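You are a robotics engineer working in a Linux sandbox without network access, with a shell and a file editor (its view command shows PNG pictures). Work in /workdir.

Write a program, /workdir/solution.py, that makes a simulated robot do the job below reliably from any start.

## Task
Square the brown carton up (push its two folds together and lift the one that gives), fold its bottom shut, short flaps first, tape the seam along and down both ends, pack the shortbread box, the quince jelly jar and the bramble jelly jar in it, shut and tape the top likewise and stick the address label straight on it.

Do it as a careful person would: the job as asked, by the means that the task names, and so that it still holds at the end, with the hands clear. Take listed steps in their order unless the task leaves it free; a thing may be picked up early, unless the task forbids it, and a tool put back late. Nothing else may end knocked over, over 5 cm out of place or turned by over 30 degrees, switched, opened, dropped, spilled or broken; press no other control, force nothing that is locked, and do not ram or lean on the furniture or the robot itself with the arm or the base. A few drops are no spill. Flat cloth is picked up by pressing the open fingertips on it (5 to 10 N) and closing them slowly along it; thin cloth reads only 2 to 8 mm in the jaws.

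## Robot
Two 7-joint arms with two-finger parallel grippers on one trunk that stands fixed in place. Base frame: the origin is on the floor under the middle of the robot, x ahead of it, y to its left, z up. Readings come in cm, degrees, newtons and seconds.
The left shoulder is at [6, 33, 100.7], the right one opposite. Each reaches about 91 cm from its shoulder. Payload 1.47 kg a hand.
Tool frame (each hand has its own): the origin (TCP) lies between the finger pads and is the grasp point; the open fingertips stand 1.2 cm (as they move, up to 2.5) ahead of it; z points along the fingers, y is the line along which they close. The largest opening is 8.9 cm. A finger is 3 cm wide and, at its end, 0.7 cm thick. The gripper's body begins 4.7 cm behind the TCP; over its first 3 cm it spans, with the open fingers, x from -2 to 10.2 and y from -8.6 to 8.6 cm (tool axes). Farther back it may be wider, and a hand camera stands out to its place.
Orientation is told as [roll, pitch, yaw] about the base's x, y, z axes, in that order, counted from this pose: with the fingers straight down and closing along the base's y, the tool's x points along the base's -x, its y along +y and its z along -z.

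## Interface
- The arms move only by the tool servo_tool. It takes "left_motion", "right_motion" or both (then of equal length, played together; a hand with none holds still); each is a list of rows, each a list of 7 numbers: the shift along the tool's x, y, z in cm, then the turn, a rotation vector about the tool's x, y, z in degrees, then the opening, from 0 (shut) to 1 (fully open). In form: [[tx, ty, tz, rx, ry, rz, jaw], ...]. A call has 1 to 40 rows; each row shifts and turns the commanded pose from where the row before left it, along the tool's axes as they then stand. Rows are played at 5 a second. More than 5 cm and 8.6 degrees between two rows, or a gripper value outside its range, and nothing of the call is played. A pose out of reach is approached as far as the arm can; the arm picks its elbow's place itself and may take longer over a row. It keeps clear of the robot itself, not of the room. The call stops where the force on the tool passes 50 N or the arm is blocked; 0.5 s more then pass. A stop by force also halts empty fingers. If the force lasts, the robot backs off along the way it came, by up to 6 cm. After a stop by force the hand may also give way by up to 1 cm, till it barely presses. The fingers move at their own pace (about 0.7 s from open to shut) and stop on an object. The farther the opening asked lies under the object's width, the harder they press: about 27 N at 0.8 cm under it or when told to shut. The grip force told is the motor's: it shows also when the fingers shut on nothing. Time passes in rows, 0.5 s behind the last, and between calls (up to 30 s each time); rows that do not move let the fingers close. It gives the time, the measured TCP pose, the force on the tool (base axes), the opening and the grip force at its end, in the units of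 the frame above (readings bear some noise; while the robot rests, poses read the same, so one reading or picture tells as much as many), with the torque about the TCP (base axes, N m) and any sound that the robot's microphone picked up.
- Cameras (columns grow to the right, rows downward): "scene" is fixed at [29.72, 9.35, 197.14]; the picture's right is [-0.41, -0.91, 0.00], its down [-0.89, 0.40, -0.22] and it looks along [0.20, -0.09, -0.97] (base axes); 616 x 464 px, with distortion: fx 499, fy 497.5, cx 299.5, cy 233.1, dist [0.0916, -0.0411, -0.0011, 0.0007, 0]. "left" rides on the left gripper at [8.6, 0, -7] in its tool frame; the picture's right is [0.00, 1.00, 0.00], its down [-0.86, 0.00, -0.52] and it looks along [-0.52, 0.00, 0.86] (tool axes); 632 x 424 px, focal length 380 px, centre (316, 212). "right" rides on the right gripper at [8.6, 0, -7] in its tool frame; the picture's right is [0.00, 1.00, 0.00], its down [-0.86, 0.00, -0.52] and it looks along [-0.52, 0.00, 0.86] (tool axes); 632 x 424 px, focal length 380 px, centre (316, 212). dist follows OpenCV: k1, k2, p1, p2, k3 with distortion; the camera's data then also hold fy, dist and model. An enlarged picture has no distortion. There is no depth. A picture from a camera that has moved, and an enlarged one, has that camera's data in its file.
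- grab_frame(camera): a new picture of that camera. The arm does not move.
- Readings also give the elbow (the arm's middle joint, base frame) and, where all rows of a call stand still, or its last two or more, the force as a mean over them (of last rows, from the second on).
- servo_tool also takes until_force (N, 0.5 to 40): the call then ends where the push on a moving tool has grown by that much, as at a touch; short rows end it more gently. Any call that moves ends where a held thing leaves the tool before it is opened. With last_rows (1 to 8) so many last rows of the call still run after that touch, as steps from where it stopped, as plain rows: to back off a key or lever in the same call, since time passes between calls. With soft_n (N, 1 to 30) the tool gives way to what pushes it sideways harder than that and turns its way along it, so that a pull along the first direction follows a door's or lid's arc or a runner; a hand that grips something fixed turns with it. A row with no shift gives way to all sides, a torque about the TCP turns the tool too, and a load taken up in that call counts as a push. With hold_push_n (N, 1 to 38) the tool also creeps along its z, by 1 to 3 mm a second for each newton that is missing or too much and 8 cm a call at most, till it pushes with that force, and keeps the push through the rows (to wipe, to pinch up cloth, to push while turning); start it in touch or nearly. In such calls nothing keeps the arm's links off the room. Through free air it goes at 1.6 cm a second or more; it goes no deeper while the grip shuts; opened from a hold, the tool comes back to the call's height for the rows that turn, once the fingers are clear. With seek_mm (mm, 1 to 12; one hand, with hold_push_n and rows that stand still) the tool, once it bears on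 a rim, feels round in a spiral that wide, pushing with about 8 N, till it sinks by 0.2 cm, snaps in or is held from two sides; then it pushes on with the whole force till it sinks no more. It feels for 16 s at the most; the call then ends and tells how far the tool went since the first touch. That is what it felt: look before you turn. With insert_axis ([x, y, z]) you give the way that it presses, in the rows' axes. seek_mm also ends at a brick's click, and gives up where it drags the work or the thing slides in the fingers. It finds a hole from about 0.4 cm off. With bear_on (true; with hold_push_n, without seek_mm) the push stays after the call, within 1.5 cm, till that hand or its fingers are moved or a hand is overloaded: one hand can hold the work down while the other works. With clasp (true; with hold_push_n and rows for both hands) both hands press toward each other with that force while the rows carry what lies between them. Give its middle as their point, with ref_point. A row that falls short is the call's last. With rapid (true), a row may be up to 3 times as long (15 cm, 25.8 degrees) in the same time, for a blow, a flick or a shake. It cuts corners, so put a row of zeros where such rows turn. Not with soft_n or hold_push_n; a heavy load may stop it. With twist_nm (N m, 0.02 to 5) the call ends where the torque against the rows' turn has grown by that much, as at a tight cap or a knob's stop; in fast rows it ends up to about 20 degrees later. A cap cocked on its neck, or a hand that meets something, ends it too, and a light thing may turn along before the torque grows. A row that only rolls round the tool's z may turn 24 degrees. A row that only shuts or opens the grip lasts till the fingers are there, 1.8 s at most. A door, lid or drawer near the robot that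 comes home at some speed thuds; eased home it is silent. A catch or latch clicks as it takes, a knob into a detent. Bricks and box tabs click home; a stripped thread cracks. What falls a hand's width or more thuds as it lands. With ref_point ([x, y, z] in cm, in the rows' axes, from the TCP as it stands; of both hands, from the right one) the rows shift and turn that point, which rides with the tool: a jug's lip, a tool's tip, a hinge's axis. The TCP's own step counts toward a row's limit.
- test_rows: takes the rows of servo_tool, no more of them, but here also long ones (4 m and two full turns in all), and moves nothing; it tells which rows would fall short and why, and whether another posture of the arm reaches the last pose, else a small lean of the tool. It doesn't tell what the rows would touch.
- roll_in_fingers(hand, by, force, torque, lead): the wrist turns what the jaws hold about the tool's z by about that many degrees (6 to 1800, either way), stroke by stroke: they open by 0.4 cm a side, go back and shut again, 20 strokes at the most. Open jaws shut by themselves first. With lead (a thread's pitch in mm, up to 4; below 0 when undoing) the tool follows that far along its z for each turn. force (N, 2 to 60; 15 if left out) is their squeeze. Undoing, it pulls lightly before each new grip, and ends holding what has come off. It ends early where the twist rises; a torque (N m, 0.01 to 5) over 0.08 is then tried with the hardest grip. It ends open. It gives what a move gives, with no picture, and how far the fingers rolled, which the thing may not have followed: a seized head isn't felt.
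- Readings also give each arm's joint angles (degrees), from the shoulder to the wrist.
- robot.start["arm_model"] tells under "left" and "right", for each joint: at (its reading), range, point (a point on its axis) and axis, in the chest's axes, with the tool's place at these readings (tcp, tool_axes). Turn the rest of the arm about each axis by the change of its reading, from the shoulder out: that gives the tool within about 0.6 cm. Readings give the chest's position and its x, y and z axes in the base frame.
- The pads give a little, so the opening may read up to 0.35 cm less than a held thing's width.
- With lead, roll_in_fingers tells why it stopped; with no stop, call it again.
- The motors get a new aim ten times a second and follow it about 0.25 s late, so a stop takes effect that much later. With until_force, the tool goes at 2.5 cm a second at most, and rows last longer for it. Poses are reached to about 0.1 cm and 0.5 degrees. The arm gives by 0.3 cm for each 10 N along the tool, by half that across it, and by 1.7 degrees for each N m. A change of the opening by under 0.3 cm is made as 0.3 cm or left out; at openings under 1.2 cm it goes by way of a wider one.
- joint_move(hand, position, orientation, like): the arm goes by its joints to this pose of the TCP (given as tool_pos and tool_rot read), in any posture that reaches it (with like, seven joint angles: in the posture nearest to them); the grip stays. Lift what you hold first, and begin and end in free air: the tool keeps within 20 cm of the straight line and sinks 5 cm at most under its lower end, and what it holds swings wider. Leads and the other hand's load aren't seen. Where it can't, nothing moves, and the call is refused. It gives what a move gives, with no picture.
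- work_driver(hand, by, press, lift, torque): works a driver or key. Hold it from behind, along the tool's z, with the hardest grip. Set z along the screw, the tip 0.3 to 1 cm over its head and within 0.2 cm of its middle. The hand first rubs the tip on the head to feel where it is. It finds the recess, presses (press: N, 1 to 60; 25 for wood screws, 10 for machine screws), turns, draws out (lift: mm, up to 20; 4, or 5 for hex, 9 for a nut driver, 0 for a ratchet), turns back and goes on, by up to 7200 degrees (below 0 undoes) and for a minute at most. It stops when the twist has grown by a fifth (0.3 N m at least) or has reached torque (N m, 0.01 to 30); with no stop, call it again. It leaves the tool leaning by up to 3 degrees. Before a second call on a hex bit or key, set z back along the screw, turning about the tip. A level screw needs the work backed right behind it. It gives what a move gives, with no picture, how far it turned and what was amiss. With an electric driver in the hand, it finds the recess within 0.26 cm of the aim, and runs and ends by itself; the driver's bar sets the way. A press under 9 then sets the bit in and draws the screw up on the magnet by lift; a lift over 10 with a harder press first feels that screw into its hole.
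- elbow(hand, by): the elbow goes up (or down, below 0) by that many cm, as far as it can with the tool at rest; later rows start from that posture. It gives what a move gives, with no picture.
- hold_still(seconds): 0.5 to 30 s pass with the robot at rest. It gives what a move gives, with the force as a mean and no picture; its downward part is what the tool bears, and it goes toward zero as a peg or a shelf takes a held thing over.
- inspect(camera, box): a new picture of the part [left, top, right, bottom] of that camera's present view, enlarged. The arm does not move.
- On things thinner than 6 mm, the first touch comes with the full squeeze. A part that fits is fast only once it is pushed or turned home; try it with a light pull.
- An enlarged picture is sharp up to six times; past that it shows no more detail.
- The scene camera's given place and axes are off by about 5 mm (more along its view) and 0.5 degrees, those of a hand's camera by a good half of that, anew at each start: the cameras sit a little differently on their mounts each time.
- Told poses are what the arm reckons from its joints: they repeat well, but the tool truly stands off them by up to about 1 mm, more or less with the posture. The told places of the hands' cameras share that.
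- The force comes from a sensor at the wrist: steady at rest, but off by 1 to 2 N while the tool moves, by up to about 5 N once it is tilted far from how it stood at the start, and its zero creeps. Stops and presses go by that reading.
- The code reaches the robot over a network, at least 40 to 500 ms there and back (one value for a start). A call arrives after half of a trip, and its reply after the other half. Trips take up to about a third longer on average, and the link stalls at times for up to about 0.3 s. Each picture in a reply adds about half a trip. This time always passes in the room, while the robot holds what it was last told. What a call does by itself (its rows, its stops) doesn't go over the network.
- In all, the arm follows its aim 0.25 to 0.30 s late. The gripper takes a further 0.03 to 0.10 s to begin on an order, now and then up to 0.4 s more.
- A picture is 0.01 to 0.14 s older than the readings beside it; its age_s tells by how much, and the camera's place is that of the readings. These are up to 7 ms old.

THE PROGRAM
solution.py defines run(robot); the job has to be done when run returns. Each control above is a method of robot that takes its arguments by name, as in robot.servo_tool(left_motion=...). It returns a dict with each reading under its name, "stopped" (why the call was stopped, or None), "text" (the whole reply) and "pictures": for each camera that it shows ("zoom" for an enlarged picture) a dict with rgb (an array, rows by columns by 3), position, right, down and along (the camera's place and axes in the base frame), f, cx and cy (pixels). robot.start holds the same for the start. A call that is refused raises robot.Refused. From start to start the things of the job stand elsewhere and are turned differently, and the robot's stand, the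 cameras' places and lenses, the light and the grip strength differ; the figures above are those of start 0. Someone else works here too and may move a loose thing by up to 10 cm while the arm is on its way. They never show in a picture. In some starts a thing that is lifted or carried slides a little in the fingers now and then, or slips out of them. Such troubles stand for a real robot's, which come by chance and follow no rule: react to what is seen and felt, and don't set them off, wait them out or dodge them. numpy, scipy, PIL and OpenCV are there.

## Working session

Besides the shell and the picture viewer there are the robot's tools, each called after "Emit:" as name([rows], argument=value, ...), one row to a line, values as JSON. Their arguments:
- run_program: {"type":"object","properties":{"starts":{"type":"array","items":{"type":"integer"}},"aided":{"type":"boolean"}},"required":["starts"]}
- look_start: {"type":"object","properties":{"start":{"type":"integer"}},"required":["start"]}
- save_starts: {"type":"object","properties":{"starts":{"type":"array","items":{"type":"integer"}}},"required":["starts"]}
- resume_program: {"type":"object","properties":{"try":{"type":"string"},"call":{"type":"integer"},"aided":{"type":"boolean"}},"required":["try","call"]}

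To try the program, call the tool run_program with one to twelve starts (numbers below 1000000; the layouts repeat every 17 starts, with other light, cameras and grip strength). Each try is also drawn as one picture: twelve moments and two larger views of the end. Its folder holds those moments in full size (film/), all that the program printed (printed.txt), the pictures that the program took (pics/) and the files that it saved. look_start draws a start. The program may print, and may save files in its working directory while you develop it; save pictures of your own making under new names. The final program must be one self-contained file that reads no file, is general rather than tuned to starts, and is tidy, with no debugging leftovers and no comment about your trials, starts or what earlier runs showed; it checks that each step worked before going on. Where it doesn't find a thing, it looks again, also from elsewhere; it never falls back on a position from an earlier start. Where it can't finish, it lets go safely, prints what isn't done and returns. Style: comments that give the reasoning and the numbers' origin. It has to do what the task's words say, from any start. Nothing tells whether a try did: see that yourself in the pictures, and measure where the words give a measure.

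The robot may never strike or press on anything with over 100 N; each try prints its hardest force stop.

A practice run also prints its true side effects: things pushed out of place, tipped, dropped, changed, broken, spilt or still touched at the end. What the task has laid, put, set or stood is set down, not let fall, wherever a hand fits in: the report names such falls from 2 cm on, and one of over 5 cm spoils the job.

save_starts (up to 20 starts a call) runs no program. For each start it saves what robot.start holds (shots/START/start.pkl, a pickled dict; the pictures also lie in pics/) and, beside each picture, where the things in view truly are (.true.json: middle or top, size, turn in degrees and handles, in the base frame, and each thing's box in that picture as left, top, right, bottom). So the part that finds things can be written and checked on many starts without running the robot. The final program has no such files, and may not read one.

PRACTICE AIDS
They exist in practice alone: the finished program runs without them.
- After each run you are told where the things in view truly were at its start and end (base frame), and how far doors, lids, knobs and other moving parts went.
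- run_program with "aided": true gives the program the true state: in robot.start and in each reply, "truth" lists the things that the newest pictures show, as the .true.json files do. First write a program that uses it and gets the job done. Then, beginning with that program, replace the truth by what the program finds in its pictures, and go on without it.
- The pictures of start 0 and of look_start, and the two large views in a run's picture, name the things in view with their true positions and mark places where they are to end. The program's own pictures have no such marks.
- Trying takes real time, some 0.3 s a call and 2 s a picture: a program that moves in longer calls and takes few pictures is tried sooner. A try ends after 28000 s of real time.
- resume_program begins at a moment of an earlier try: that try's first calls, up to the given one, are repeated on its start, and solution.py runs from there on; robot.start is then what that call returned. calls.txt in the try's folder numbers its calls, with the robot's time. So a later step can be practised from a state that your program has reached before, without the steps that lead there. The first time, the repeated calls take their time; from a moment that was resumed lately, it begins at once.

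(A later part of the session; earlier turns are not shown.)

Emit:
run_program(starts=[2,3,5,21,28,110,111,112,113,114,115,116], aided=true)

```text
start 2: the program ran to its end; ended at 1421 s after 631 calls; force stops 0; side effects: none; picture: runs/090_start2/film.png
truly, at the start (base frame, cm): brown carton middle [59.8, 9.5, 74.2], turned -94.0 degrees; shortbread box middle [62.1, 31.8, 76.2], turned -88.0 degrees; brown carton inside top [55.9, 9.8, 80.3], turned -94.0 degrees; quince jelly jar middle [70.6, 38.7, 77.0], turned -37.0 degrees; bramble jelly jar middle [71.6, 25.7, 77.0], turned 85.0 degrees; address label middle [65.9, -41.1, 81.5], turned -65.0 degrees; brown carton back bottom flap middle [51.3, -1.9, 75.0], turned to 0.0 degrees (shut 90.0, open 0.0); brown carton back wall middle [58.9, -2.4, 75.0], turned to 178.0 degrees (shut 90.0, open 0.0); brown carton left bottom flap middle [52.9, 14.6, 74.8], turned to 0.0 degrees (shut 90.0, open 0.0); brown carton front bottom flap middle [52.2, 10.1, 74.2], turned to 0.0 degrees (shut 90.0, open 0.0); brown carton back top flap middle [66.5, -3.0, 75.0], turned to 0.0 degrees (shut 90.0, open 0.0); brown carton left wall middle [60.2, 14.0, 74.8], turned to 2.0 degrees (shut 90.0, open 0.0)
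truly, at the end (base frame, cm): brown carton middle [67.8, 4.8, 78.7], turned -90.0 degrees; address label middle [58.6, 4.7, 83.5], turned 0.0 degrees; brown carton left top flap middle [61.7, 12.4, 82.9], turned to 89.7 degrees (shut 90.0, open 0.0); brown carton left wall middle [61.6, 15.5, 78.7], turned to 89.7 degrees (shut 90.0, open 0.0); label stand middle [68.4, -40.0, 77.7], turned -65.0 degrees; brown carton back top flap middle [58.5, 4.8, 83.3], turned to 90.1 degrees (shut 90.0, open 0.0); red tape gun middle [72.1, -23.7, 76.9], turned 5.0 degrees; brown carton front top flap middle [64.7, 4.8, 83.3], turned to 90.1 degrees (shut 90.0, open 0.0); brown carton right top flap middle [61.6, -2.8, 82.9], turned to 89.7 degrees (shut 90.0, open 0.0); brown carton right wall middle [61.6, -5.9, 78.7], turned to 89.7 degrees (shut 90.0, open 0.0); brown carton back wall middle [55.4, 4.8, 78.7], turned to 90.3 degrees (shut 90.0, open 0.0)
truly, parts that move: brown carton back bottom flap turns from 90 (shut) to 0 (open) degrees: 0 at the start, 0 to 91.7 on the way, 90 at the end; brown carton back wall turns from 90 (shut) to 0 (open) degrees: 178 at the start, 45 to 178 on the way, 90.3 at the end; brown carton left bottom flap turns from 90 (shut) to 0 (open) degrees: 0 at the start, 0 to 114.2 on the way, 89.6 at the end; brown carton front bottom flap turns from 90 (shut) to 0 (open) degrees: 0 at the start, 0 to 90.5 on the way, 90 at the end; brown carton back top flap turns from 90 (shut) to 0 (open) degrees: 0 at the start, -3.2 to 90.5 on the way, 90.1 at the end; brown carton left wall turns from 90 (shut) to 0 (open) degrees: 2 at the start, 2 to 135 on the way, 89.7 at the end; brown carton left top flap turns from 90 (shut) to 0 (open) degrees: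 0 at the start, -2.6 to 114.3 on the way, 89.7 at the end; brown carton front top flap turns from 90 (shut) to 0 (open) degrees: 0 at the start, -0.3 to 91.8 on the way, 90.1 at the end
The carton is packed, taped and labelled.

start 3: the program ran to its end; ended at 1354 s after 633 calls; force stops 0; side effects: none; picture: runs/090_start3/film.png
truly, at the start (base frame, cm): brown carton middle [65.5, 6.9, 74.2], turned -107.0 degrees; shortbread box middle [72.4, 39.2, 76.2], turned 94.0 degrees; brown carton inside top [61.7, 8.0, 80.3], turned -107.0 degrees; quince jelly jar middle [64.6, 28.5, 77.0], turned -107.0 degrees; bramble jelly jar middle [76.4, 27.5, 77.0], turned -69.0 degrees; address label middle [65.5, -38.3, 81.5], turned -100.0 degrees; brown carton right bottom flap middle [53.7, -6.7, 74.4], turned to -0.0 degrees (shut 90.0, open 0.0); brown carton back bottom flap middle [54.6, -2.3, 75.0], turned to 0.0 degrees (shut 90.0, open 0.0); brown carton right wall middle [60.6, -8.9, 74.4], turned to 2.0 degrees (shut 90.0, open 0.0); brown carton back wall middle [61.9, -4.6, 75.0], turned to 178.0 degrees (shut 90.0, open 0.0); brown carton back top flap middle [69.2, -6.8, 75.0], turned to 0.0 degrees (shut 90.0, open 0.0); brown carton front bottom flap middle [58.2, 9.1, 74.2], turned to 0.0 degrees (shut 90.0, open 0.0); red tape gun middle [71.9, -23.8, 76.9], turned 5.0 degrees; label stand middle [68.1, -38.8, 77.7], turned -100.0 degrees; brown carton left bottom flap middle [59.9, 13.3, 74.8], turned to 0.0 degrees (shut 90.0, open 0.0)
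truly, at the end (base frame, cm): brown carton middle [67.8, 4.5, 78.7], turned -90.0 degrees; address label middle [58.7, 4.1, 83.5], turned 0.0 degrees; brown carton left top flap middle [61.7, 12.2, 82.9], turned to 89.8 degrees (shut 90.0, open 0.0); brown carton left wall middle [61.7, 15.2, 78.7], turned to 89.7 degrees (shut 90.0, open 0.0); label stand middle [68.1, -38.8, 77.7], turned -100.0 degrees; brown carton back top flap middle [58.5, 4.6, 83.3], turned to 90.1 degrees (shut 90.0, open 0.0); red tape gun middle [71.9, -23.8, 76.9], turned 5.0 degrees; brown carton front top flap middle [64.7, 4.6, 83.3], turned to 90.1 degrees (shut 90.0, open 0.0); brown carton right top flap middle [61.6, -3.1, 82.9], turned to 89.8 degrees (shut 90.0, open 0.0); brown carton right wall middle [61.5, -6.1, 78.7], turned to 89.7 degrees (shut 90.0, open 0.0); brown carton back wall middle [55.4, 4.6, 78.7], turned to 90.3 degrees (shut 90.0, open 0.0)
truly, parts that move: brown carton right bottom flap turns from 90 (shut) to 0 (open) degrees: -0 at the start, -0 to 113.8 on the way, 89.6 at the end; brown carton back bottom flap turns from 90 (shut) to 0 (open) degrees: 0 at the start, 0 to 91.4 on the way, 90 at the end; brown carton right wall turns from 90 (shut) to 0 (open) degrees: 2 at the start, 2 to 90 on the way, 89.7 at the end; brown carton back wall turns from 90 (shut) to 0 (open) degrees: 178 at the start, 45 to 178 on the way, 90.3 at the end; brown carton back top flap turns from 90 (shut) to 0 (open) degrees: 0 at the start, -2.6 to 90.4 on the way, 90.1 at the end; brown carton front bottom flap turns from 90 (shut) to 0 (open) degrees: 0 at the start, 0 to 90.5 on the way, 90 at the end; brown carton left bottom flap turns from 90 (shut) to 0 (open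) degrees: 0 at the start, 0 to 114 on the way, 89.6 at the end; brown carton left wall turns from 90 (shut) to 0 (open) degrees: 2 at the start, 2 to 135 on the way, 89.7 at the end
The carton is packed, taped and labelled.

start 5: the program ran to its end; ended at 1337 s after 571 calls; force stops 0; side effects: parcel gun on the floor; picture: runs/090_start5/film.png
truly, at the start (base frame, cm): brown carton middle [65.4, -17.5, 74.2], turned -130.0 degrees; shortbread box middle [69.1, 5.6, 76.2], turned -119.0 degrees; brown carton inside top [62.4, -14.9, 80.3], turned -130.0 degrees; quince jelly jar middle [58.1, 1.5, 77.0], turned -50.0 degrees; bramble jelly jar middle [57.8, 17.1, 77.0], turned -154.0 degrees; address label middle [65.4, -68.9, 81.5], turned -94.0 degrees; brown carton left bottom flap middle [62.8, -9.4, 74.8], turned to 0.0 degrees (shut 90.0, open 0.0); brown carton front bottom flap middle [59.5, -12.6, 74.2], turned to 0.0 degrees (shut 90.0, open 0.0); brown carton right bottom flap middle [49.2, -25.4, 74.4], turned to -0.0 degrees (shut 90.0, open 0.0); brown carton back bottom flap middle [51.8, -21.7, 75.0], turned to 0.0 degrees (shut 90.0, open 0.0); brown carton right wall middle [54.7, -30.1, 74.4], turned to 2.0 degrees (shut 90.0, open 0.0); brown carton back wall middle [57.7, -26.6, 75.0], turned to 178.0 degrees (shut 90.0, open 0.0); brown carton left wall middle [68.3, -14.0, 74.8], turned to 2.0 degrees (shut 90.0, open 0.0); brown carton right top flap middle [60.3, -34.8, 74.4], turned to -0.0 degrees (shut 90.0, open 0.0); brown carton back top flap middle [63.5, -31.6, 75.0], turned to 0.0 degrees (shut 90.0, open 0.0); brown carton left top flap middle [73.8, -18.7, 74.8], turned to 0.0 degrees (shut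 90.0, open 0.0)
truly, at the end (base frame, cm): brown carton middle [67.3, -2.3, 78.7], turned -63.0 degrees; shortbread box middle [63.2, -7.7, 76.8], turned -153.0 degrees; quince jelly jar middle [63.1, -1.3, 77.5], turned -21.0 degrees; address label middle [65.4, -68.9, 81.5], turned -94.0 degrees; brown carton right top flap middle [65.2, -11.9, 83.1], turned to 86.2 degrees (shut 90.0, open 0.0); brown carton back top flap middle [58.3, -6.9, 85.4], turned to 47.3 degrees (shut 90.0, open 0.0); brown carton right wall middle [66.6, -14.7, 78.7], turned to 89.9 degrees (shut 90.0, open 0.0); brown carton back wall middle [56.3, -7.9, 78.7], turned to 90.1 degrees (shut 90.0, open 0.0); brown carton front top flap middle [65.2, -3.4, 85.3], turned to 50.2 degrees (shut 90.0, open 0.0); brown carton left top flap middle [58.4, 1.7, 83.1], turned to 86.2 degrees (shut 90.0, open 0.0); brown carton right bottom flap middle [65.2, -11.9, 74.5], turned to 89.6 degrees (shut 90.0, open 0.0); brown carton left wall middle [57.0, 4.5, 78.7], turned to 89.9 degrees (shut 90.0, open 0.0); brown carton front bottom flap middle [64.6, -3.7, 74.2], turned to 90.0 degrees (shut 90.0, open 0.0)
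truly, parts that move: brown carton left bottom flap turns from 90 (shut) to 0 (open) degrees: 0 at the start, 0 to 113.8 on the way, 89.6 at the end; brown carton front bottom flap turns from 90 (shut) to 0 (open) degrees: 0 at the start, 0 to 90.5 on the way, 90 at the end; brown carton right bottom flap turns from 90 (shut) to 0 (open) degrees: -0 at the start, -0 to 113.4 on the way, 89.6 at the end; brown carton back bottom flap turns from 90 (shut) to 0 (open) degrees: 0 at the start, 0 to 91.7 on the way, 90 at the end; brown carton right wall turns from 90 (shut) to 0 (open) degrees: 2 at the start, 2 to 91 on the way, 89.9 at the end; brown carton back wall turns from 90 (shut) to 0 (open) degrees: 178 at the start, 45 to 178 on the way, 90.1 at the end; brown carton left wall turns from 90 (shut) to 0 (open) degrees: 2 at the start, 2 to 135 on the way, 89.9 at the end; brown carton right top flap turns from 90 (shut) to 0 (open) degrees: -0 at the start, -1.6 to 115 on the way, 86.2 at the end
Stopped, since the tape gun is not to be seen. Not done: taping the top, sticking the label on.

start 21: the program ran to its end; ended at 1515 s after 652 calls; force stops 0; side effects: none; picture: runs/090_start21/film.png
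truly, at the start (base frame, cm): brown carton middle [61.2, 10.4, 74.2], turned -94.0 degrees; shortbread box middle [66.1, 31.8, 76.2], turned 108.0 degrees; brown carton inside top [57.2, 10.7, 80.3], turned -94.0 degrees; quince jelly jar middle [80.0, 28.0, 77.0], turned -91.0 degrees; bramble jelly jar middle [63.0, 46.3, 77.0], turned 30.0 degrees; address label middle [70.8, -40.8, 81.5], turned -74.0 degrees; brown carton back bottom flap middle [52.6, -1.0, 75.0], turned to 0.0 degrees (shut 90.0, open 0.0); brown carton left bottom flap middle [54.3, 15.4, 74.8], turned to 0.0 degrees (shut 90.0, open 0.0); brown carton back wall middle [60.3, -1.6, 75.0], turned to 178.0 degrees (shut 90.0, open 0.0); brown carton left wall middle [61.5, 14.9, 74.8], turned to 2.0 degrees (shut 90.0, open 0.0); brown carton front bottom flap middle [53.5, 11.0, 74.2], turned to 0.0 degrees (shut 90.0, open 0.0); brown carton back top flap middle [67.9, -2.1, 75.0], turned to 0.0 degrees (shut 90.0, open 0.0); brown carton left top flap middle [68.7, 14.3, 74.8], turned to 0.0 degrees (shut 90.0, open 0.0); brown carton front top flap middle [68.8, 9.8, 74.2], turned to 0.0 degrees (shut 90.0, open 0.0); red tape gun middle [71.9, -23.8, 76.9], turned 5.0 degrees
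truly, at the end (base frame, cm): brown carton middle [67.8, 4.6, 78.7], turned -90.0 degrees; address label middle [58.6, 4.3, 83.5], turned 0.0 degrees; brown carton left top flap middle [61.6, 12.2, 82.9], turned to 89.7 degrees (shut 90.0, open 0.0); brown carton left wall middle [61.6, 15.3, 78.7], turned to 89.8 degrees (shut 90.0, open 0.0); brown carton back top flap middle [58.5, 4.6, 83.3], turned to 90.1 degrees (shut 90.0, open 0.0); label stand middle [73.4, -40.1, 77.7], turned -74.0 degrees; red tape gun middle [72.0, -23.6, 76.9], turned 5.0 degrees; brown carton front top flap middle [64.7, 4.6, 83.3], turned to 90.1 degrees (shut 90.0, open 0.0); brown carton right top flap middle [61.6, -3.0, 82.9], turned to 89.7 degrees (shut 90.0, open 0.0); brown carton right wall middle [61.6, -6.1, 78.7], turned to 89.8 degrees (shut 90.0, open 0.0); brown carton back wall middle [55.4, 4.6, 78.7], turned to 90.2 degrees (shut 90.0, open 0.0)
truly, parts that move: brown carton back bottom flap turns from 90 (shut) to 0 (open) degrees: 0 at the start, 0 to 91.3 on the way, 90 at the end; brown carton left bottom flap turns from 90 (shut) to 0 (open) degrees: 0 at the start, 0 to 114.1 on the way, 89.6 at the end; brown carton back wall turns from 90 (shut) to 0 (open) degrees: 178 at the start, 45 to 178 on the way, 90.2 at the end; brown carton left wall turns from 90 (shut) to 0 (open) degrees: 2 at the start, 2 to 135 on the way, 89.8 at the end; brown carton front bottom flap turns from 90 (shut) to 0 (open) degrees: 0 at the start, 0 to 90.5 on the way, 90 at the end; brown carton back top flap turns from 90 (shut) to 0 (open) degrees: 0 at the start, -0.8 to 90.5 on the way, 90.1 at the end; brown carton left top flap turns from 90 (shut) to 0 (open) degrees: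 0 at the start, -4.2 to 114.5 on the way, 89.7 at the end; brown carton front top flap turns from 90 (shut) to 0 (open) degrees: 0 at the start, -1.6 to 91.4 on the way, 90.1 at the end
The carton is packed, taped and labelled.

start 28: the program ran to its end; ended at 1631 s after 657 calls; force stops 0; side effects: none; picture: runs/090_start28/film.png
truly, at the start (base frame, cm): brown carton middle [63.3, 10.5, 74.2], turned -78.0 degrees; shortbread box middle [75.7, 28.1, 76.2], turned -73.0 degrees; brown carton inside top [59.4, 9.7, 80.3], turned -78.0 degrees; quince jelly jar middle [62.1, 31.0, 77.0], turned -106.0 degrees; bramble jelly jar middle [61.1, 40.5, 77.0], turned 42.0 degrees; address label middle [59.4, -41.9, 81.5], turned -114.0 degrees; brown carton back bottom flap middle [58.3, -2.8, 75.0], turned to 0.0 degrees (shut 90.0, open 0.0); brown carton front bottom flap middle [55.8, 8.9, 74.2], turned to 0.0 degrees (shut 90.0, open 0.0); brown carton back wall middle [65.7, -1.3, 75.0], turned to 178.0 degrees (shut 90.0, open 0.0); brown carton left bottom flap middle [55.3, 13.4, 74.8], turned to 0.0 degrees (shut 90.0, open 0.0); brown carton left wall middle [62.4, 14.9, 74.8], turned to 2.0 degrees (shut 90.0, open 0.0); brown carton back top flap middle [73.2, 0.3, 75.0], turned to 0.0 degrees (shut 90.0, open 0.0); red tape gun middle [71.9, -23.8, 76.9], turned 5.0 degrees; brown carton front top flap middle [70.8, 12.0, 74.2], turned to 0.0 degrees (shut 90.0, open 0.0); brown carton left top flap middle [69.5, 16.4, 74.8], turned to 0.0 degrees (shut 90.0, open 0.0)
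truly, at the end (base frame, cm): brown carton middle [67.9, 4.6, 78.7], turned -90.0 degrees; address label middle [58.7, 4.3, 83.5], turned -1.0 degrees; brown carton left top flap middle [61.7, 12.2, 82.9], turned to 89.7 degrees (shut 90.0, open 0.0); brown carton left wall middle [61.7, 15.3, 78.7], turned to 89.7 degrees (shut 90.0, open 0.0); label stand middle [61.9, -43.0, 77.7], turned -114.0 degrees; brown carton back top flap middle [58.6, 4.6, 83.3], turned to 90.1 degrees (shut 90.0, open 0.0); red tape gun middle [71.3, -22.6, 76.9], turned 5.0 degrees; brown carton front top flap middle [64.8, 4.6, 83.3], turned to 90.1 degrees (shut 90.0, open 0.0); brown carton right top flap middle [61.6, -3.0, 82.9], turned to 89.7 degrees (shut 90.0, open 0.0); brown carton right wall middle [61.6, -6.1, 78.7], turned to 89.7 degrees (shut 90.0, open 0.0); brown carton back wall middle [55.5, 4.6, 78.7], turned to 90.3 degrees (shut 90.0, open 0.0)
truly, parts that move: brown carton back bottom flap turns from 90 (shut) to 0 (open) degrees: 0 at the start, 0 to 91.5 on the way, 90 at the end; brown carton front bottom flap turns from 90 (shut) to 0 (open) degrees: 0 at the start, 0 to 90.5 on the way, 90 at the end; brown carton back wall turns from 90 (shut) to 0 (open) degrees: 178 at the start, 45 to 178 on the way, 90.3 at the end; brown carton left bottom flap turns from 90 (shut) to 0 (open) degrees: 0 at the start, 0 to 113.8 on the way, 89.6 at the end; brown carton left wall turns from 90 (shut) to 0 (open) degrees: 2 at the start, 2 to 135 on the way, 89.7 at the end; brown carton back top flap turns from 90 (shut) to 0 (open) degrees: 0 at the start, -4.5 to 90.5 on the way, 90.1 at the end; brown carton front top flap turns from 90 (shut) to 0 (open)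 degrees: 0 at the start, -0.2 to 91.9 on the way, 90.1 at the end; brown carton left top flap turns from 90 (shut) to 0 (open) degrees: 0 at the start, -2.6 to 114 on the way, 89.7 at the end
The carton is packed, taped and labelled.

start 110: the program ran to its end; ended at 1479 s after 702 calls; force stops 0; side effects: none; picture: runs/090_start110/film.png
truly, at the start (base frame, cm): brown carton middle [61.6, 8.4, 74.2], turned -78.0 degrees; shortbread box middle [76.1, 34.0, 76.2], turned -95.0 degrees; brown carton inside top [57.7, 7.6, 80.3], turned -78.0 degrees; quince jelly jar middle [65.2, 43.5, 77.0], turned 23.0 degrees; bramble jelly jar middle [59.6, 25.1, 77.0], turned 85.0 degrees; address label middle [60.8, -39.8, 81.5], turned -83.0 degrees; brown carton back bottom flap middle [56.7, -4.9, 75.0], turned to 0.0 degrees (shut 90.0, open 0.0); brown carton back wall middle [64.1, -3.3, 75.0], turned to 178.0 degrees (shut 90.0, open 0.0); brown carton front bottom flap middle [54.1, 6.8, 74.2], turned to 0.0 degrees (shut 90.0, open 0.0); brown carton left bottom flap middle [53.5, 11.3, 74.8], turned to 0.0 degrees (shut 90.0, open 0.0); brown carton back top flap middle [71.6, -1.6, 75.0], turned to 0.0 degrees (shut 90.0, open 0.0); brown carton left wall middle [60.6, 12.8, 74.8], turned to 2.0 degrees (shut 90.0, open 0.0); red tape gun middle [71.9, -23.8, 76.9], turned 5.0 degrees; label stand middle [63.5, -39.4, 77.7], turned -83.0 degrees; brown carton front top flap middle [69.0, 10.1, 74.2], turned to 0.0 degrees (shut 90.0, open 0.0)
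truly, at the end (base frame, cm): brown carton middle [67.7, 5.0, 78.7], turned -90.0 degrees; address label middle [58.5, 4.8, 83.5], turned -1.0 degrees; brown carton left top flap middle [61.5, 12.6, 82.9], turned to 89.7 degrees (shut 90.0, open 0.0); label stand middle [63.5, -39.4, 77.7], turned -83.0 degrees; brown carton left wall middle [61.5, 15.7, 78.7], turned to 89.8 degrees (shut 90.0, open 0.0); brown carton back top flap middle [58.4, 5.0, 83.3], turned to 90.1 degrees (shut 90.0, open 0.0); brown carton front top flap middle [64.6, 5.0, 83.3], turned to 90.1 degrees (shut 90.0, open 0.0); red tape gun middle [71.9, -23.7, 76.9], turned 5.0 degrees; brown carton right top flap middle [61.5, -2.6, 82.9], turned to 89.8 degrees (shut 90.0, open 0.0); brown carton back wall middle [55.3, 5.0, 78.7], turned to 90.2 degrees (shut 90.0, open 0.0); brown carton right wall middle [61.5, -5.7, 78.7], turned to 89.8 degrees (shut 90.0, open 0.0)
truly, parts that move: brown carton back bottom flap turns from 90 (shut) to 0 (open) degrees: 0 at the start, 0 to 91.6 on the way, 90 at the end; brown carton back wall turns from 90 (shut) to 0 (open) degrees: 178 at the start, 45 to 178 on the way, 90.2 at the end; brown carton front bottom flap turns from 90 (shut) to 0 (open) degrees: 0 at the start, 0 to 90.6 on the way, 90 at the end; brown carton left bottom flap turns from 90 (shut) to 0 (open) degrees: 0 at the start, 0 to 114.2 on the way, 89.6 at the end; brown carton back top flap turns from 90 (shut) to 0 (open) degrees: 0 at the start, -5.8 to 90.5 on the way, 90.1 at the end; brown carton left wall turns from 90 (shut) to 0 (open) degrees: 2 at the start, 2 to 135 on the way, 89.8 at the end; brown carton front top flap turns from 90 (shut) to 0 (open) degrees: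 0 at the start, -0.3 to 91.9 on the way, 90.1 at the end; brown carton left top flap turns from 90 (shut) to 0 (open) degrees: 0 at the start, -3.1 to 113.9 on the way, 89.7 at the end
The carton is packed, taped and labelled.

start 111: the program ran to its end; ended at 1311 s after 630 calls; force stops 0; side effects: none; picture: runs/090_start111/film.png
truly, at the start (base frame, cm): brown carton middle [63.1, 8.6, 74.2], turned -84.0 degrees; shortbread box middle [75.5, 30.1, 76.2], turned -141.0 degrees; brown carton inside top [59.2, 8.2, 80.3], turned -84.0 degrees; quince jelly jar middle [63.8, 24.5, 77.0], turned -90.0 degrees; bramble jelly jar middle [60.6, 37.9, 77.0], turned -154.0 degrees; address label middle [65.4, -40.3, 81.5], turned -126.0 degrees; brown carton back bottom flap middle [56.8, -4.1, 75.0], turned to 0.0 degrees (shut 90.0, open 0.0); brown carton left bottom flap middle [55.5, 12.4, 74.8], turned to 0.0 degrees (shut 90.0, open 0.0); brown carton back wall middle [64.4, -3.3, 75.0], turned to 178.0 degrees (shut 90.0, open 0.0); brown carton front bottom flap middle [55.5, 7.8, 74.2], turned to 0.0 degrees (shut 90.0, open 0.0); brown carton left wall middle [62.7, 13.1, 74.8], turned to 2.0 degrees (shut 90.0, open 0.0); brown carton back top flap middle [72.0, -2.5, 75.0], turned to 0.0 degrees (shut 90.0, open 0.0); red tape gun middle [71.9, -23.8, 76.9], turned 5.0 degrees; brown carton left top flap middle [69.9, 13.8, 74.8], turned to 0.0 degrees (shut 90.0, open 0.0); brown carton front top flap middle [70.7, 9.4, 74.2], turned to 0.0 degrees (shut 90.0, open 0.0); label stand middle [67.6, -41.9, 77.7], turned -126.0 degrees
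truly, at the end (base frame, cm): brown carton middle [67.9, 4.4, 78.7], turned -91.0 degrees; address label middle [58.8, 3.9, 83.5], turned 0.0 degrees; brown carton left top flap middle [61.8, 12.1, 82.9], turned to 89.8 degrees (shut 90.0, open 0.0); brown carton left wall middle [61.8, 15.2, 78.7], turned to 89.6 degrees (shut 90.0, open 0.0); label stand middle [67.6, -41.9, 77.7], turned -126.0 degrees; brown carton back top flap middle [58.6, 4.5, 83.3], turned to 90.1 degrees (shut 90.0, open 0.0); red tape gun middle [71.9, -23.8, 76.9], turned 5.0 degrees; brown carton front top flap middle [64.8, 4.5, 83.3], turned to 90.1 degrees (shut 90.0, open 0.0); brown carton right top flap middle [61.6, -3.2, 82.9], turned to 89.8 degrees (shut 90.0, open 0.0); brown carton right wall middle [61.6, -6.2, 78.7], turned to 89.6 degrees (shut 90.0, open 0.0); brown carton back wall middle [55.5, 4.5, 78.7], turned to 90.4 degrees (shut 90.0, open 0.0)
truly, parts that move: brown carton back bottom flap turns from 90 (shut) to 0 (open) degrees: 0 at the start, 0 to 90.6 on the way, 90 at the end; brown carton left bottom flap turns from 90 (shut) to 0 (open) degrees: 0 at the start, 0 to 114.1 on the way, 89.6 at the end; brown carton back wall turns from 90 (shut) to 0 (open) degrees: 178 at the start, 45 to 178 on the way, 90.4 at the end; brown carton front bottom flap turns from 90 (shut) to 0 (open) degrees: 0 at the start, 0 to 90.5 on the way, 90 at the end; brown carton left wall turns from 90 (shut) to 0 (open) degrees: 2 at the start, 2 to 135 on the way, 89.6 at the end; brown carton back top flap turns from 90 (shut) to 0 (open) degrees: 0 at the start, -3.7 to 90.5 on the way, 90.1 at the end; brown carton left top flap turns from 90 (shut) to 0 (open) degrees: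 0 at the start, -2.8 to 114.1 on the way, 89.8 at the end; brown carton front top flap turns from 90 (shut) to 0 (open) degrees: 0 at the start, -0.9 to 92 on the way, 90.1 at the end
The carton is packed, taped and labelled.

start 112: the program ran to its end; ended at 1618 s after 714 calls; force stops 0; side effects: none; picture: runs/090_start112/film.png
truly, at the start (base frame, cm): shortbread box middle [74.4, 40.1, 76.2], turned 44.0 degrees; brown carton inside top [65.7, 13.2, 80.3], turned -93.0 degrees; quince jelly jar middle [71.7, 29.5, 77.0], turned 78.0 degrees; bramble jelly jar middle [59.6, 46.8, 77.0], turned 139.0 degrees; address label middle [72.6, -37.1, 81.5], turned -77.0 degrees; brown carton right bottom flap middle [61.6, -3.1, 74.4], turned to -0.0 degrees (shut 90.0, open 0.0); brown carton back bottom flap middle [61.4, 1.4, 75.0], turned to 0.0 degrees (shut 90.0, open 0.0); brown carton left bottom flap middle [62.6, 17.9, 74.8], turned to 0.0 degrees (shut 90.0, open 0.0); brown carton front bottom flap middle [62.0, 13.4, 74.2], turned to 0.0 degrees (shut 90.0, open 0.0)
truly, at the end (base frame, cm): brown carton middle [67.8, 10.0, 78.7], turned -90.0 degrees; address label middle [58.8, 9.5, 83.5], turned 0.0 degrees; brown carton left top flap middle [61.6, 17.6, 82.9], turned to 89.7 degrees (shut 90.0, open 0.0); brown carton left wall middle [61.6, 20.6, 78.7], turned to 89.5 degrees (shut 90.0, open 0.0); brown carton back top flap middle [58.5, 9.9, 83.3], turned to 90.1 degrees (shut 90.0, open 0.0); brown carton front top flap middle [64.7, 10.0, 83.3], turned to 90.1 degrees (shut 90.0, open 0.0); brown carton back wall middle [55.4, 9.9, 78.7], turned to 90.5 degrees (shut 90.0, open 0.0); label stand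 middle [75.2, -36.5, 77.7], turned -77.0 degrees; brown carton right top flap middle [61.6, 2.3, 82.9], turned to 89.7 degrees (shut 90.0, open 0.0); red tape gun middle [72.3, -18.5, 76.9], turned 5.0 degrees; brown carton right wall middle [61.6, -0.7, 78.7], turned to 89.5 degrees (shut 90.0, open 0.0)
truly, parts that move: brown carton right bottom flap turns from 90 (shut) to 0 (open) degrees: -0 at the start, -0 to 113.7 on the way, 89.6 at the end; brown carton back bottom flap turns from 90 (shut) to 0 (open) degrees: 0 at the start, 0 to 90.8 on the way, 90 at the end; brown carton left bottom flap turns from 90 (shut) to 0 (open) degrees: 0 at the start, 0 to 114.4 on the way, 89.6 at the end; brown carton front bottom flap turns from 90 (shut) to 0 (open) degrees: 0 at the start, 0 to 90.5 on the way, 90 at the end; brown carton left wall turns from 90 (shut) to 0 (open) degrees: 2 at the start, 2 to 135 on the way, 89.5 at the end; brown carton left top flap turns from 90 (shut) to 0 (open) degrees: 0 at the start, -2.7 to 114.5 on the way, 89.7 at the end; brown carton front top flap turns from 90 (shut) to 0 (open) degrees: 0 at the start, 0 to 91.9 on the way, 90.1 at the end; brown carton right wall turns from 90 (shut) to 0 (open) degrees: 2 at the start, 2 to 90.2 on the way, 89.5 at the end
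The carton is packed, taped and labelled.

start 113: the program ran to its end; ended at 1412 s after 660 calls; force stops 0; side effects: none; picture: runs/090_start113/film.png
truly, at the start (base frame, cm): brown carton middle [63.3, 10.5, 74.2], turned -78.0 degrees; shortbread box middle [75.7, 28.1, 76.2], turned -73.0 degrees; brown carton inside top [59.4, 9.7, 80.3], turned -78.0 degrees; quince jelly jar middle [62.1, 31.0, 77.0], turned -106.0 degrees; bramble jelly jar middle [61.1, 40.5, 77.0], turned 42.0 degrees; address label middle [59.4, -41.9, 81.5], turned -114.0 degrees; brown carton left bottom flap middle [55.3, 13.4, 74.8], turned to 0.0 degrees (shut 90.0, open 0.0); brown carton back bottom flap middle [58.3, -2.8, 75.0], turned to 0.0 degrees (shut 90.0, open 0.0); brown carton right bottom flap middle [59.6, -7.1, 74.4], turned to -0.0 degrees (shut 90.0, open 0.0); brown carton left wall middle [62.4, 14.9, 74.8], turned to 2.0 degrees (shut 90.0, open 0.0); brown carton front bottom flap middle [55.8, 8.9, 74.2], turned to 0.0 degrees (shut 90.0, open 0.0); brown carton back wall middle [65.7, -1.3, 75.0], turned to 178.0 degrees (shut 90.0, open 0.0); brown carton left top flap middle [69.5, 16.4, 74.8], turned to 0.0 degrees (shut 90.0, open 0.0); brown carton front top flap middle [70.8, 12.0, 74.2], turned to 0.0 degrees (shut 90.0, open 0.0); red tape gun middle [71.9, -23.8, 76.9], turned 5.0 degrees; brown carton back top flap middle [73.2, 0.3, 75.0], turned to 0.0 degrees (shut 90.0, open 0.0)
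truly, at the end (base frame, cm): brown carton middle [67.9, 4.7, 78.7], turned -90.0 degrees; address label middle [58.8, 4.2, 83.5], turned 0.0 degrees; brown carton left top flap middle [61.8, 12.3, 82.9], turned to 89.7 degrees (shut 90.0, open 0.0); brown carton left wall middle [61.7, 15.4, 78.7], turned to 89.7 degrees (shut 90.0, open 0.0); label stand middle [61.9, -43.0, 77.7], turned -114.0 degrees; brown carton back top flap middle [58.6, 4.7, 83.3], turned to 90.1 degrees (shut 90.0, open 0.0); brown carton front top flap middle [64.8, 4.7, 83.3], turned to 90.1 degrees (shut 90.0, open 0.0); red tape gun middle [72.7, -23.7, 76.9], turned 5.0 degrees; brown carton right top flap middle [61.7, -2.9, 82.9], turned to 89.7 degrees (shut 90.0, open 0.0); brown carton right wall middle [61.6, -6.0, 78.7], turned to 89.7 degrees (shut 90.0, open 0.0); brown carton back wall middle [55.5, 4.7, 78.7], turned to 90.3 degrees (shut 90.0, open 0.0)
truly, parts that move: brown carton left bottom flap turns from 90 (shut) to 0 (open) degrees: 0 at the start, 0 to 114.2 on the way, 89.6 at the end; brown carton back bottom flap turns from 90 (shut) to 0 (open) degrees: 0 at the start, 0 to 91.3 on the way, 90 at the end; brown carton right bottom flap turns from 90 (shut) to 0 (open) degrees: -0 at the start, -0 to 113.8 on the way, 89.6 at the end; brown carton left wall turns from 90 (shut) to 0 (open) degrees: 2 at the start, 2 to 135 on the way, 89.7 at the end; brown carton front bottom flap turns from 90 (shut) to 0 (open) degrees: 0 at the start, 0 to 90.5 on the way, 90 at the end; brown carton back wall turns from 90 (shut) to 0 (open) degrees: 178 at the start, 45 to 178 on the way, 90.3 at the end; brown carton left top flap turns from 90 (shut) to 0 (open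) degrees: 0 at the start, -2.4 to 114.6 on the way, 89.7 at the end; brown carton front top flap turns from 90 (shut) to 0 (open) degrees: 0 at the start, -0.2 to 92 on the way, 90.1 at the end
The carton is packed, taped and labelled.

start 114: the program ran to its end; ended at 1554 s after 676 calls; force stops 0; side effects: none; picture: runs/090_start114/film.png
truly, at the start (base frame, cm): shortbread box middle [80.2, 31.0, 76.2], turned -96.0 degrees; brown carton inside top [59.1, 5.7, 80.3], turned -93.0 degrees; quince jelly jar middle [64.6, 27.2, 77.0], turned -2.0 degrees; bramble jelly jar middle [59.7, 41.1, 77.0], turned 84.0 degrees; address label middle [76.6, -40.1, 81.5], turned -84.0 degrees; brown carton back bottom flap middle [54.7, -6.1, 75.0], turned to 0.0 degrees (shut 90.0, open 0.0); brown carton front bottom flap middle [55.4, 5.9, 74.2], turned to 0.0 degrees (shut 90.0, open 0.0); brown carton back wall middle [62.3, -6.5, 75.0], turned to 178.0 degrees (shut 90.0, open 0.0); brown carton left bottom flap middle [56.1, 10.4, 74.8], turned to 0.0 degrees (shut 90.0, open 0.0)
truly, at the end (base frame, cm): brown carton middle [67.8, 4.9, 78.7], turned -90.0 degrees; address label middle [58.6, 4.5, 83.5], turned -1.0 degrees; brown carton left top flap middle [61.6, 12.5, 82.9], turned to 89.7 degrees (shut 90.0, open 0.0); brown carton left wall middle [61.6, 15.6, 78.7], turned to 89.7 degrees (shut 90.0, open 0.0); brown carton back top flap middle [58.5, 4.9, 83.3], turned to 90.1 degrees (shut 90.0, open 0.0); brown carton front top flap middle [64.7, 4.9, 83.3], turned to 90.1 degrees (shut 90.0, open 0.0); red tape gun middle [72.6, -23.7, 76.9], turned 5.0 degrees; brown carton right top flap middle [61.6,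 -2.7, 82.9], turned to 89.7 degrees (shut 90.0, open 0.0); brown carton right wall middle [61.5, -5.8, 78.7], turned to 89.7 degrees (shut 90.0, open 0.0); brown carton back wall middle [55.4, 4.9, 78.7], turned to 90.3 degrees (shut 90.0, open 0.0); label stand middle [79.3, -39.8, 77.7], turned -84.0 degrees
truly, parts that move: brown carton back bottom flap turns from 90 (shut) to 0 (open) degrees: 0 at the start, 0 to 91.6 on the way, 90 at the end; brown carton front bottom flap turns from 90 (shut) to 0 (open) degrees: 0 at the start, 0 to 90.5 on the way, 90 at the end; brown carton back wall turns from 90 (shut) to 0 (open) degrees: 178 at the start, 45 to 178 on the way, 90.3 at the end; brown carton left bottom flap turns from 90 (shut) to 0 (open) degrees: 0 at the start, 0 to 114.3 on the way, 89.6 at the end; brown carton left wall turns from 90 (shut) to 0 (open) degrees: 2 at the start, 2 to 135 on the way, 89.7 at the end; brown carton left top flap turns from 90 (shut) to 0 (open) degrees: 0 at the start, -2.5 to 113.9 on the way, 89.7 at the end; brown carton front top flap turns from 90 (shut) to 0 (open) degrees: 0 at the start, -0.5 to 91.8 on the way, 90.1 at the end; brown carton back top flap turns from 90 (shut) to 0 (open) degrees: 0 at the start, -6.8 to 90.5 on the way, 90.1 at the end
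The carton is packed, taped and labelled.

start 115: the program ran to its end; ended at 1403 s after 642 calls; force stops 0; side effects: none; picture: runs/090_start115/film.png
truly, at the start (base frame, cm): brown carton middle [69.0, 15.5, 74.2], turned -103.0 degrees; shortbread box middle [78.0, 35.6, 76.2], turned 115.0 degrees; brown carton inside top [65.2, 16.4, 80.3], turned -103.0 degrees; quince jelly jar middle [63.5, 36.3, 77.0], turned 1.0 degrees; bramble jelly jar middle [57.3, 51.8, 77.0], turned -129.0 degrees; address label middle [61.2, -36.4, 81.5], turned -59.0 degrees; brown carton back bottom flap middle [58.9, 5.6, 75.0], turned to 0.0 degrees (shut 90.0, open 0.0); brown carton back wall middle [66.4, 3.9, 75.0], turned to 178.0 degrees (shut 90.0, open 0.0); brown carton front bottom flap middle [61.6, 17.2, 74.2], turned to 0.0 degrees (shut 90.0, open 0.0); brown carton back top flap middle [73.8, 2.2, 75.0], turned to 0.0 degrees (shut 90.0, open 0.0); red tape gun middle [71.9, -18.8, 76.9], turned 5.0 degrees; brown carton left bottom flap middle [63.0, 21.6, 74.8], turned to 0.0 degrees (shut 90.0, open 0.0); brown carton left wall middle [70.0, 19.9, 74.8], turned to 2.0 degrees (shut 90.0, open 0.0); label stand middle [63.5, -35.0, 77.7], turned -59.0 degrees; brown carton front top flap middle [76.5, 13.8, 74.2], turned to 0.0 degrees (shut 90.0, open 0.0)
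truly, at the end (base frame, cm): brown carton middle [67.7, 9.9, 78.7], turned -90.0 degrees; address label middle [58.6, 9.6, 83.5], turned 0.0 degrees; brown carton left top flap middle [61.5, 17.5, 82.9], turned to 89.8 degrees (shut 90.0, open 0.0); brown carton left wall middle [61.5, 20.6, 78.7], turned to 89.8 degrees (shut 90.0, open 0.0); label stand middle [63.5, -35.0, 77.7], turned -59.0 degrees; brown carton back top flap middle [58.4, 9.9, 83.3], turned to 90.1 degrees (shut 90.0, open 0.0); brown carton front top flap middle [64.7, 9.9, 83.3], turned to 90.1 degrees (shut 90.0, open 0.0); brown carton back wall middle [55.4, 9.9, 78.7], turned to 90.2 degrees (shut 90.0, open 0.0); red tape gun middle [71.4, -17.6, 76.9], turned 6.0 degrees; brown carton right top flap middle [61.6, 2.3, 82.9], turned to 89.8 degrees (shut 90.0, open 0.0); brown carton right wall middle [61.6, -0.8, 78.7], turned to 89.8 degrees (shut 90.0, open 0.0)
truly, parts that move: brown carton back bottom flap turns from 90 (shut) to 0 (open) degrees: 0 at the start, 0 to 91.2 on the way, 90 at the end; brown carton back wall turns from 90 (shut) to 0 (open) degrees: 178 at the start, 45 to 178 on the way, 90.2 at the end; brown carton front bottom flap turns from 90 (shut) to 0 (open) degrees: 0 at the start, 0 to 90.5 on the way, 90 at the end; brown carton back top flap turns from 90 (shut) to 0 (open) degrees: 0 at the start, -6.2 to 90.5 on the way, 90.1 at the end; brown carton left bottom flap turns from 90 (shut) to 0 (open) degrees: 0 at the start, 0 to 114 on the way, 89.6 at the end; brown carton left wall turns from 90 (shut) to 0 (open) degrees: 2 at the start, 2 to 135 on the way, 89.8 at the end; brown carton front top flap turns from 90 (shut) to 0 (open) degrees: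 0 at the start, -0.2 to 91.9 on the way, 90.1 at the end; brown carton left top flap turns from 90 (shut) to 0 (open) degrees: 0 at the start, -2.8 to 114.8 on the way, 89.8 at the end
The carton is packed, taped and labelled.

start 116: the program ran to its end; ended at 1705 s after 705 calls; force stops 0; side effects: none; picture: runs/090_start116/film.png
truly, at the start (base frame, cm): brown carton middle [62.9, -3.2, 74.2], turned -96.0 degrees; shortbread box middle [78.1, 17.1, 76.2], turned 78.0 degrees; brown carton inside top [59.0, -2.8, 80.3], turned -96.0 degrees; quince jelly jar middle [58.7, 18.5, 77.0], turned -88.0 degrees; bramble jelly jar middle [56.5, 30.4, 77.0], turned 97.0 degrees; address label middle [73.0, -49.1, 81.5], turned -88.0 degrees; brown carton back bottom flap middle [54.0, -14.3, 75.0], turned to 0.0 degrees (shut 90.0, open 0.0); brown carton back wall middle [61.6, -15.1, 75.0], turned to 178.0 degrees (shut 90.0, open 0.0); brown carton front bottom flap middle [55.3, -2.3, 74.2], turned to 0.0 degrees (shut 90.0, open 0.0); brown carton left bottom flap middle [56.2, 2.1, 74.8], turned to 0.0 degrees (shut 90.0, open 0.0); brown carton back top flap middle [69.2, -16.0, 75.0], turned to 0.0 degrees (shut 90.0, open 0.0); brown carton left wall middle [63.4, 1.3, 74.8], turned to 2.0 degrees (shut 90.0, open 0.0); brown carton front top flap middle [70.5, -4.0, 74.2], turned to 0.0 degrees (shut 90.0, open 0.0); brown carton left top flap middle [70.6, 0.5, 74.8], turned to 0.0 degrees (shut 90.0, open 0.0)
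truly, at the end (base frame, cm): brown carton middle [68.0, -5.1, 78.7], turned -90.0 degrees; address label middle [58.8, -5.4, 83.5], turned 0.0 degrees; brown carton right top flap middle [61.8, -12.7, 82.9], turned to 89.7 degrees (shut 90.0, open 0.0); brown carton right wall middle [61.8, -15.8, 78.7], turned to 89.8 degrees (shut 90.0, open 0.0); brown carton back top flap middle [58.7, -5.1, 83.3], turned to 90.1 degrees (shut 90.0, open 0.0); red tape gun middle [72.2, -34.1, 76.9], turned 5.0 degrees; brown carton front top flap middle [64.9, -5.1, 83.3], turned to 90.1 degrees (shut 90.0, open 0.0); brown carton left top flap middle [61.9, 2.5, 82.9], turned to 89.7 degrees (shut 90.0, open 0.0); brown carton back wall middle [55.6, -5.1, 78.7], turned to 90.2 degrees (shut 90.0, open 0.0); brown carton left wall middle [61.9, 5.6, 78.7], turned to 89.8 degrees (shut 90.0, open 0.0); label stand middle [75.7, -49.1, 77.7], turned -88.0 degrees
truly, parts that move: brown carton back bottom flap turns from 90 (shut) to 0 (open) degrees: 0 at the start, 0 to 91.5 on the way, 90 at the end; brown carton back wall turns from 90 (shut) to 0 (open) degrees: 178 at the start, 45 to 178 on the way, 90.2 at the end; brown carton front bottom flap turns from 90 (shut) to 0 (open) degrees: 0 at the start, 0 to 90.5 on the way, 90 at the end; brown carton left bottom flap turns from 90 (shut) to 0 (open) degrees: 0 at the start, 0 to 113.3 on the way, 89.6 at the end; brown carton back top flap turns from 90 (shut) to 0 (open) degrees: 0 at the start, -2.6 to 90.5 on the way, 90.1 at the end; brown carton left wall turns from 90 (shut) to 0 (open) degrees: 2 at the start, 2 to 135 on the way, 89.8 at the end; brown carton front top flap turns from 90 (shut) to 0 (open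) degrees: 0 at the start, -0.3 to 91.9 on the way, 90.1 at the end; brown carton left top flap turns from 90 (shut) to 0 (open) degrees: 0 at the start, -1.5 to 113.7 on the way, 89.7 at the end
The carton is packed, taped and labelled.
```

```bash
cd /workdir; src/sm 090 | cut -c1-900
```

```text
2 (L2) 631 calls {'park': 2, 'place_flat': 1} | s3@216 out of reach; s3 snap; s6@494 out of reach; s6 snap
3 (L3) 633 calls {'park': 2, 'place_flat': 1} | s3@213 out of reach; s3 snap; s6@491 out of reach; s6 snap
5 (L5) 571 calls {'park': 6, 'place_flat': 1} | s0@44 the fingers missed the shortbread box [take:1054]; s3@272 out of reach; s3 snap; s4@381 the shortbread box does not go into its place [pack:1119]; s6@548 thud; s6@548 the right hand lost what it held [note:496]; s6@549 thud; s6@571 the tape gun is not to be seen [overviews:742]
21 (L4) 652 calls {'park': 4, 'place_flat': 1} | s3@229 out of reach; s3 snap; s6@508 out of reach; s6 snap
28 (L11) 657 calls {'park': 2, 'place_flat': 1} | s3@181 the tape gun sits askew in the fingers [pick_gun:1470]; s3@237 out of reach; s3 snap; s6@517 out of reach; s6 snap
110 (L8) 702 calls {'park': 6, 'place_flat': 1} | s3@232 out of reach; s3 snap; s4@333 the left hand lost what it held [note:496]; s4@421 the left hand lost what it held [note:496]; s6@564 out of reach; s6 snap
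111 (L9) 630 calls {'park': 2, 'place_flat': 1} | s3@212 out of reach; s3 snap; s6@490 out of reach; s6 snap
112 (L10) 714 calls {'park': 2, 'place_flat': 1} | s3@179 the right hand lost what it held [note:496]; s3@221 the tape gun is out of its lane [find_gun:1413]; s3@269 out of reach; s3 snap; s6@520 the tape gun sits askew in the fingers [pick_gun:1470]; s6@575 out of reach; s6 snap
113 (L11) 660 calls {'park': 4, 'place_flat': 1} | s0@38 the fingers missed the shortbread box [take:1054]; s3@223 out of reach; s3 snap; s6@518 out of reach; s6 snap
114 (L12) 676 calls {'park': 4, 'place_flat': 1} | s3@229 out of reach; s3 snap; s4@329 something was in the way [approach:562]; s6@532 out of reach; s6 snap; s7@606 REFUSED
115 (L13) 642 calls {'park': 4, 'place_flat': 1} | s3@231 out of reach; s3 snap; s6@503 out of reach; s6 snap; s7@629 REFUSED; s7@630 out of reach
116 (L14) 705 calls {'park': 4, 'place_flat': 1} | s3@234 out of reach; s3 snap; s6@483 the tape gun sits askew in the fingers [pick_gun:1470]; s6@507 the tape gun sits askew in the fingers [pick_gun:1470]; s6@564 out of reach; s6 snap
```

```bash
cd /workdir; src/lg 090:5 538 552 | grep -v "FIT card" | cut -c1-220; echo; src/lg 090:5 360 400 | grep -v "FIT card" | cut -c1-200
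```

```text
538 [1252] see_carton:760 R 44.2,-18.1,109.6 F -0,1,0 w8.9
539 PIC v539_right see_carton:760
540 [1255] see_carton:760 R 55.0,-31.0,106.0 F -1,1,0 w8.9
   TRUE [67.3, -2.3, 78.7] -63.0 90 bbf=90 btf=47 bw=90 ftf=50 lbf=90 ltf=86 lw=90 rbf=90 rtf=86 rw=90
541 [1261] find_gun:1405 R 61.9,-56.3,97.1 F -0,1,0 w8.9
542 PIC v542_right find_gun:1406
   FIT red lv5.0 [] -> [63.27, -56.21] 4.6 [] m1.00
543 [1263] pick_gun:1459 R 66.2,-56.0,84.2 F -0,1,1 w5.3
544 [1267] pick_gun:1460 R 66.1,-55.9,77.1 F -0,1,0 w5.3
545 [1268] pick_gun:1461 R 66.0,-56.0,77.1 F -2,2,0 w2.2
546 PIC v546_right see_handle:1476
   HANDLE [122.85, 8.7] [-6.5, 1.7, 0.2, 2.8, -0.0, 0.2]
547 [1279] pick_gun:1467 R 67.9,-52.4,98.7 F -0,1,-4 w2.2
548 [1281] pick_gun:1467 R 66.1,-50.7,106.3 F -0,1,0 w0.0 heard: thud stopped in row 5 (right hand): the held thing left the tool
!!  Dropped the right hand lost what it held ['pick_gun:1467', 'go:554', 'move:531', 'note:496']
549 [1282] withdraw:843 R 66.1,-50.7,106.3 F -0,1,0 w0.0 heard: thud stopped (right hand): the held thing left the tool
550 [1286] see_carton:760 R 55.0,-31.0,106.0 F -0,1,0 w0.0
551 [1288] see_carton:760 L 44.3,8.0,109.6 F 0,-0,0 w8.8
552 PIC v552_left see_carton:760

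360 [812] see_carton:760 R 45.2,-18.1,109.6 F -0,1,0 w8.9
361 PIC v361_right see_carton:760
362 [815] see_carton:760 R 55.0,-31.0,106.0 F -0,1,0 w8.9
   TRUE [67.3, -5.0, 78.7] -90.0 90 bbf=90 bw=90 fbf=90 lbf=90 lw=90 rbf=90 rw=90
363 [820] is_packed:1082 L 54.3,-3.5,107.3 F 0,-0,0 w8.9
364 PIC v364_left is_packed:1082
365 [823] is_packed:1082 L 55.0,31.0,106.0 F 0,-0,0 w8.9
   TRUE [67.3, -5.0, 78.7] -90.0 90 bbf=90 bw=90 fbf=90 lbf=90 lw=90 rw=90
366 [825] go_over:963 L 55.0,30.9,106.0 F 0,-0,0 w8.9
367 [827] go_over:964 L 71.0,22.1,99.9 F 0,-1,-0 w8.9
368 [830] go_over:965 L 73.7,21.8,88.2 F 0,-0,0 w8.9
369 PIC v369_left hover:978
   FIT green lv3.0 [] -> [73.76, 21.34] 60.9 [] m0.82
370 [832] go_over:965 L 73.7,21.5,88.2 F 0,-0,0 w8.9
371 [834] take:1049 L 73.8,21.5,86.2 F 0,-0,0 w7.6
372 [837] take:1050 L 73.8,21.5,79.2 F 0,-1,0 w7.6
373 [839] take:1051 L 73.8,21.5,79.3 F 1,-0,1 w4.9
374 [844] pack:1107 L 60.3,-5.9,97.4 F 0,-0,-1 w4.9
375 [846] pack:1111 L 60.7,-6.2,94.6 F 0,-1,-0 w4.9 stopped in row 5 (left hand): the force on the tool changed by as much as was asked; the commanded pose now lies on the row's line, as far along as 
376 [848] pack:1117 L 60.6,-6.2,98.7 F 0,-0,-1 w4.9
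377 [855] pack:1111 L 61.4,-8.9,84.6 F 0,-0,-1 w4.9 stopped in row 17 (left hand): the force on the tool changed by as much as was asked; the commanded pose now lies on the row's line, as far along as
378 [856] pack:1117 L 61.4,-8.8,88.5 F 0,-0,-2 w4.9
379 [861] pack:1111 L 60.7,-8.9,84.5 F -0,-0,-1 w4.9 stopped in row 12 (left hand): the force on the tool changed by as much as was asked; the commanded pose now lies on the row's line, as far along a
380 [863] pack:1117 L 60.7,-8.8,88.3 F 0,-0,-1 w4.9
381 [866] pack:1118 L 67.4,6.5,97.0 F 0,-1,-1 w4.9
!!  Setback the shortbread box does not go into its place ['achieve:806', '<lambda>:1801', 'pack:1119']
382 [868] stand_aside:730 R 48.1,-55.0,111.1 F -0,1,0 w8.9
383 [872] put_back:1058 L 73.7,21.4,81.0 F 0,-1,-1 w4.9
384 [875] set_down:1071 L 73.7,21.4,79.3 F 1,-1,0 w4.9 stopped in row 8 (left hand): the force on the tool changed by as much as was asked; the commanded pose now lies on the row's line, as far along 
385 [876] set_down:1073 L 73.7,21.4,79.3 F 0,-1,0 w6.0
386 [878] set_down:1074 L 73.7,21.6,88.4 F 0,-1,0 w6.0
387 [880] withdraw:838 L 70.2,22.4,102.0 F 0,-0,0 w6.0
388 [883] withdraw:843 L 55.0,31.0,106.0 F 0,-1,0 w6.0
389 [884] withdraw:843 R 55.1,-30.8,106.0 F -0,1,-0 w8.9
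390 [887] is_packed:1082 L 54.4,-3.5,107.3 F 0,-0,0 w6.0
391 [889] is_packed:1082 L 54.3,-3.4,107.3 F 0,-1,0 w8.8
392 PIC v392_left is_packed:1082
393 [892] is_packed:1082 L 55.0,30.9,106.0 F 0,-1,0 w8.8
394 [895] see_carton:760 L 43.8,8.0,109.6 F 0,-0,0 w8.8
395 PIC v395_left see_carton:760
396 [898] see_carton:760 L 55.0,31.0,106.0 F 0,-1,0 w8.9
397 [900] see_carton:760 R 43.8,-18.0,109.7 F -1,1,0 w8.9
398 PIC v398_right see_carton:760
399 [903] see_carton:760 R 55.0,-31.0,106.0 F -0,1,0 w8.9
   TRUE [67.1, -5.2, 78.7] -90.0 90 bbf=90 bw=90 fbf=90 lbf=90 lw=90 rbf=90 rw=90
400 [905] go_over:963 L 55.0,30.9,106.0 F 0,-1,0 w8.8
```

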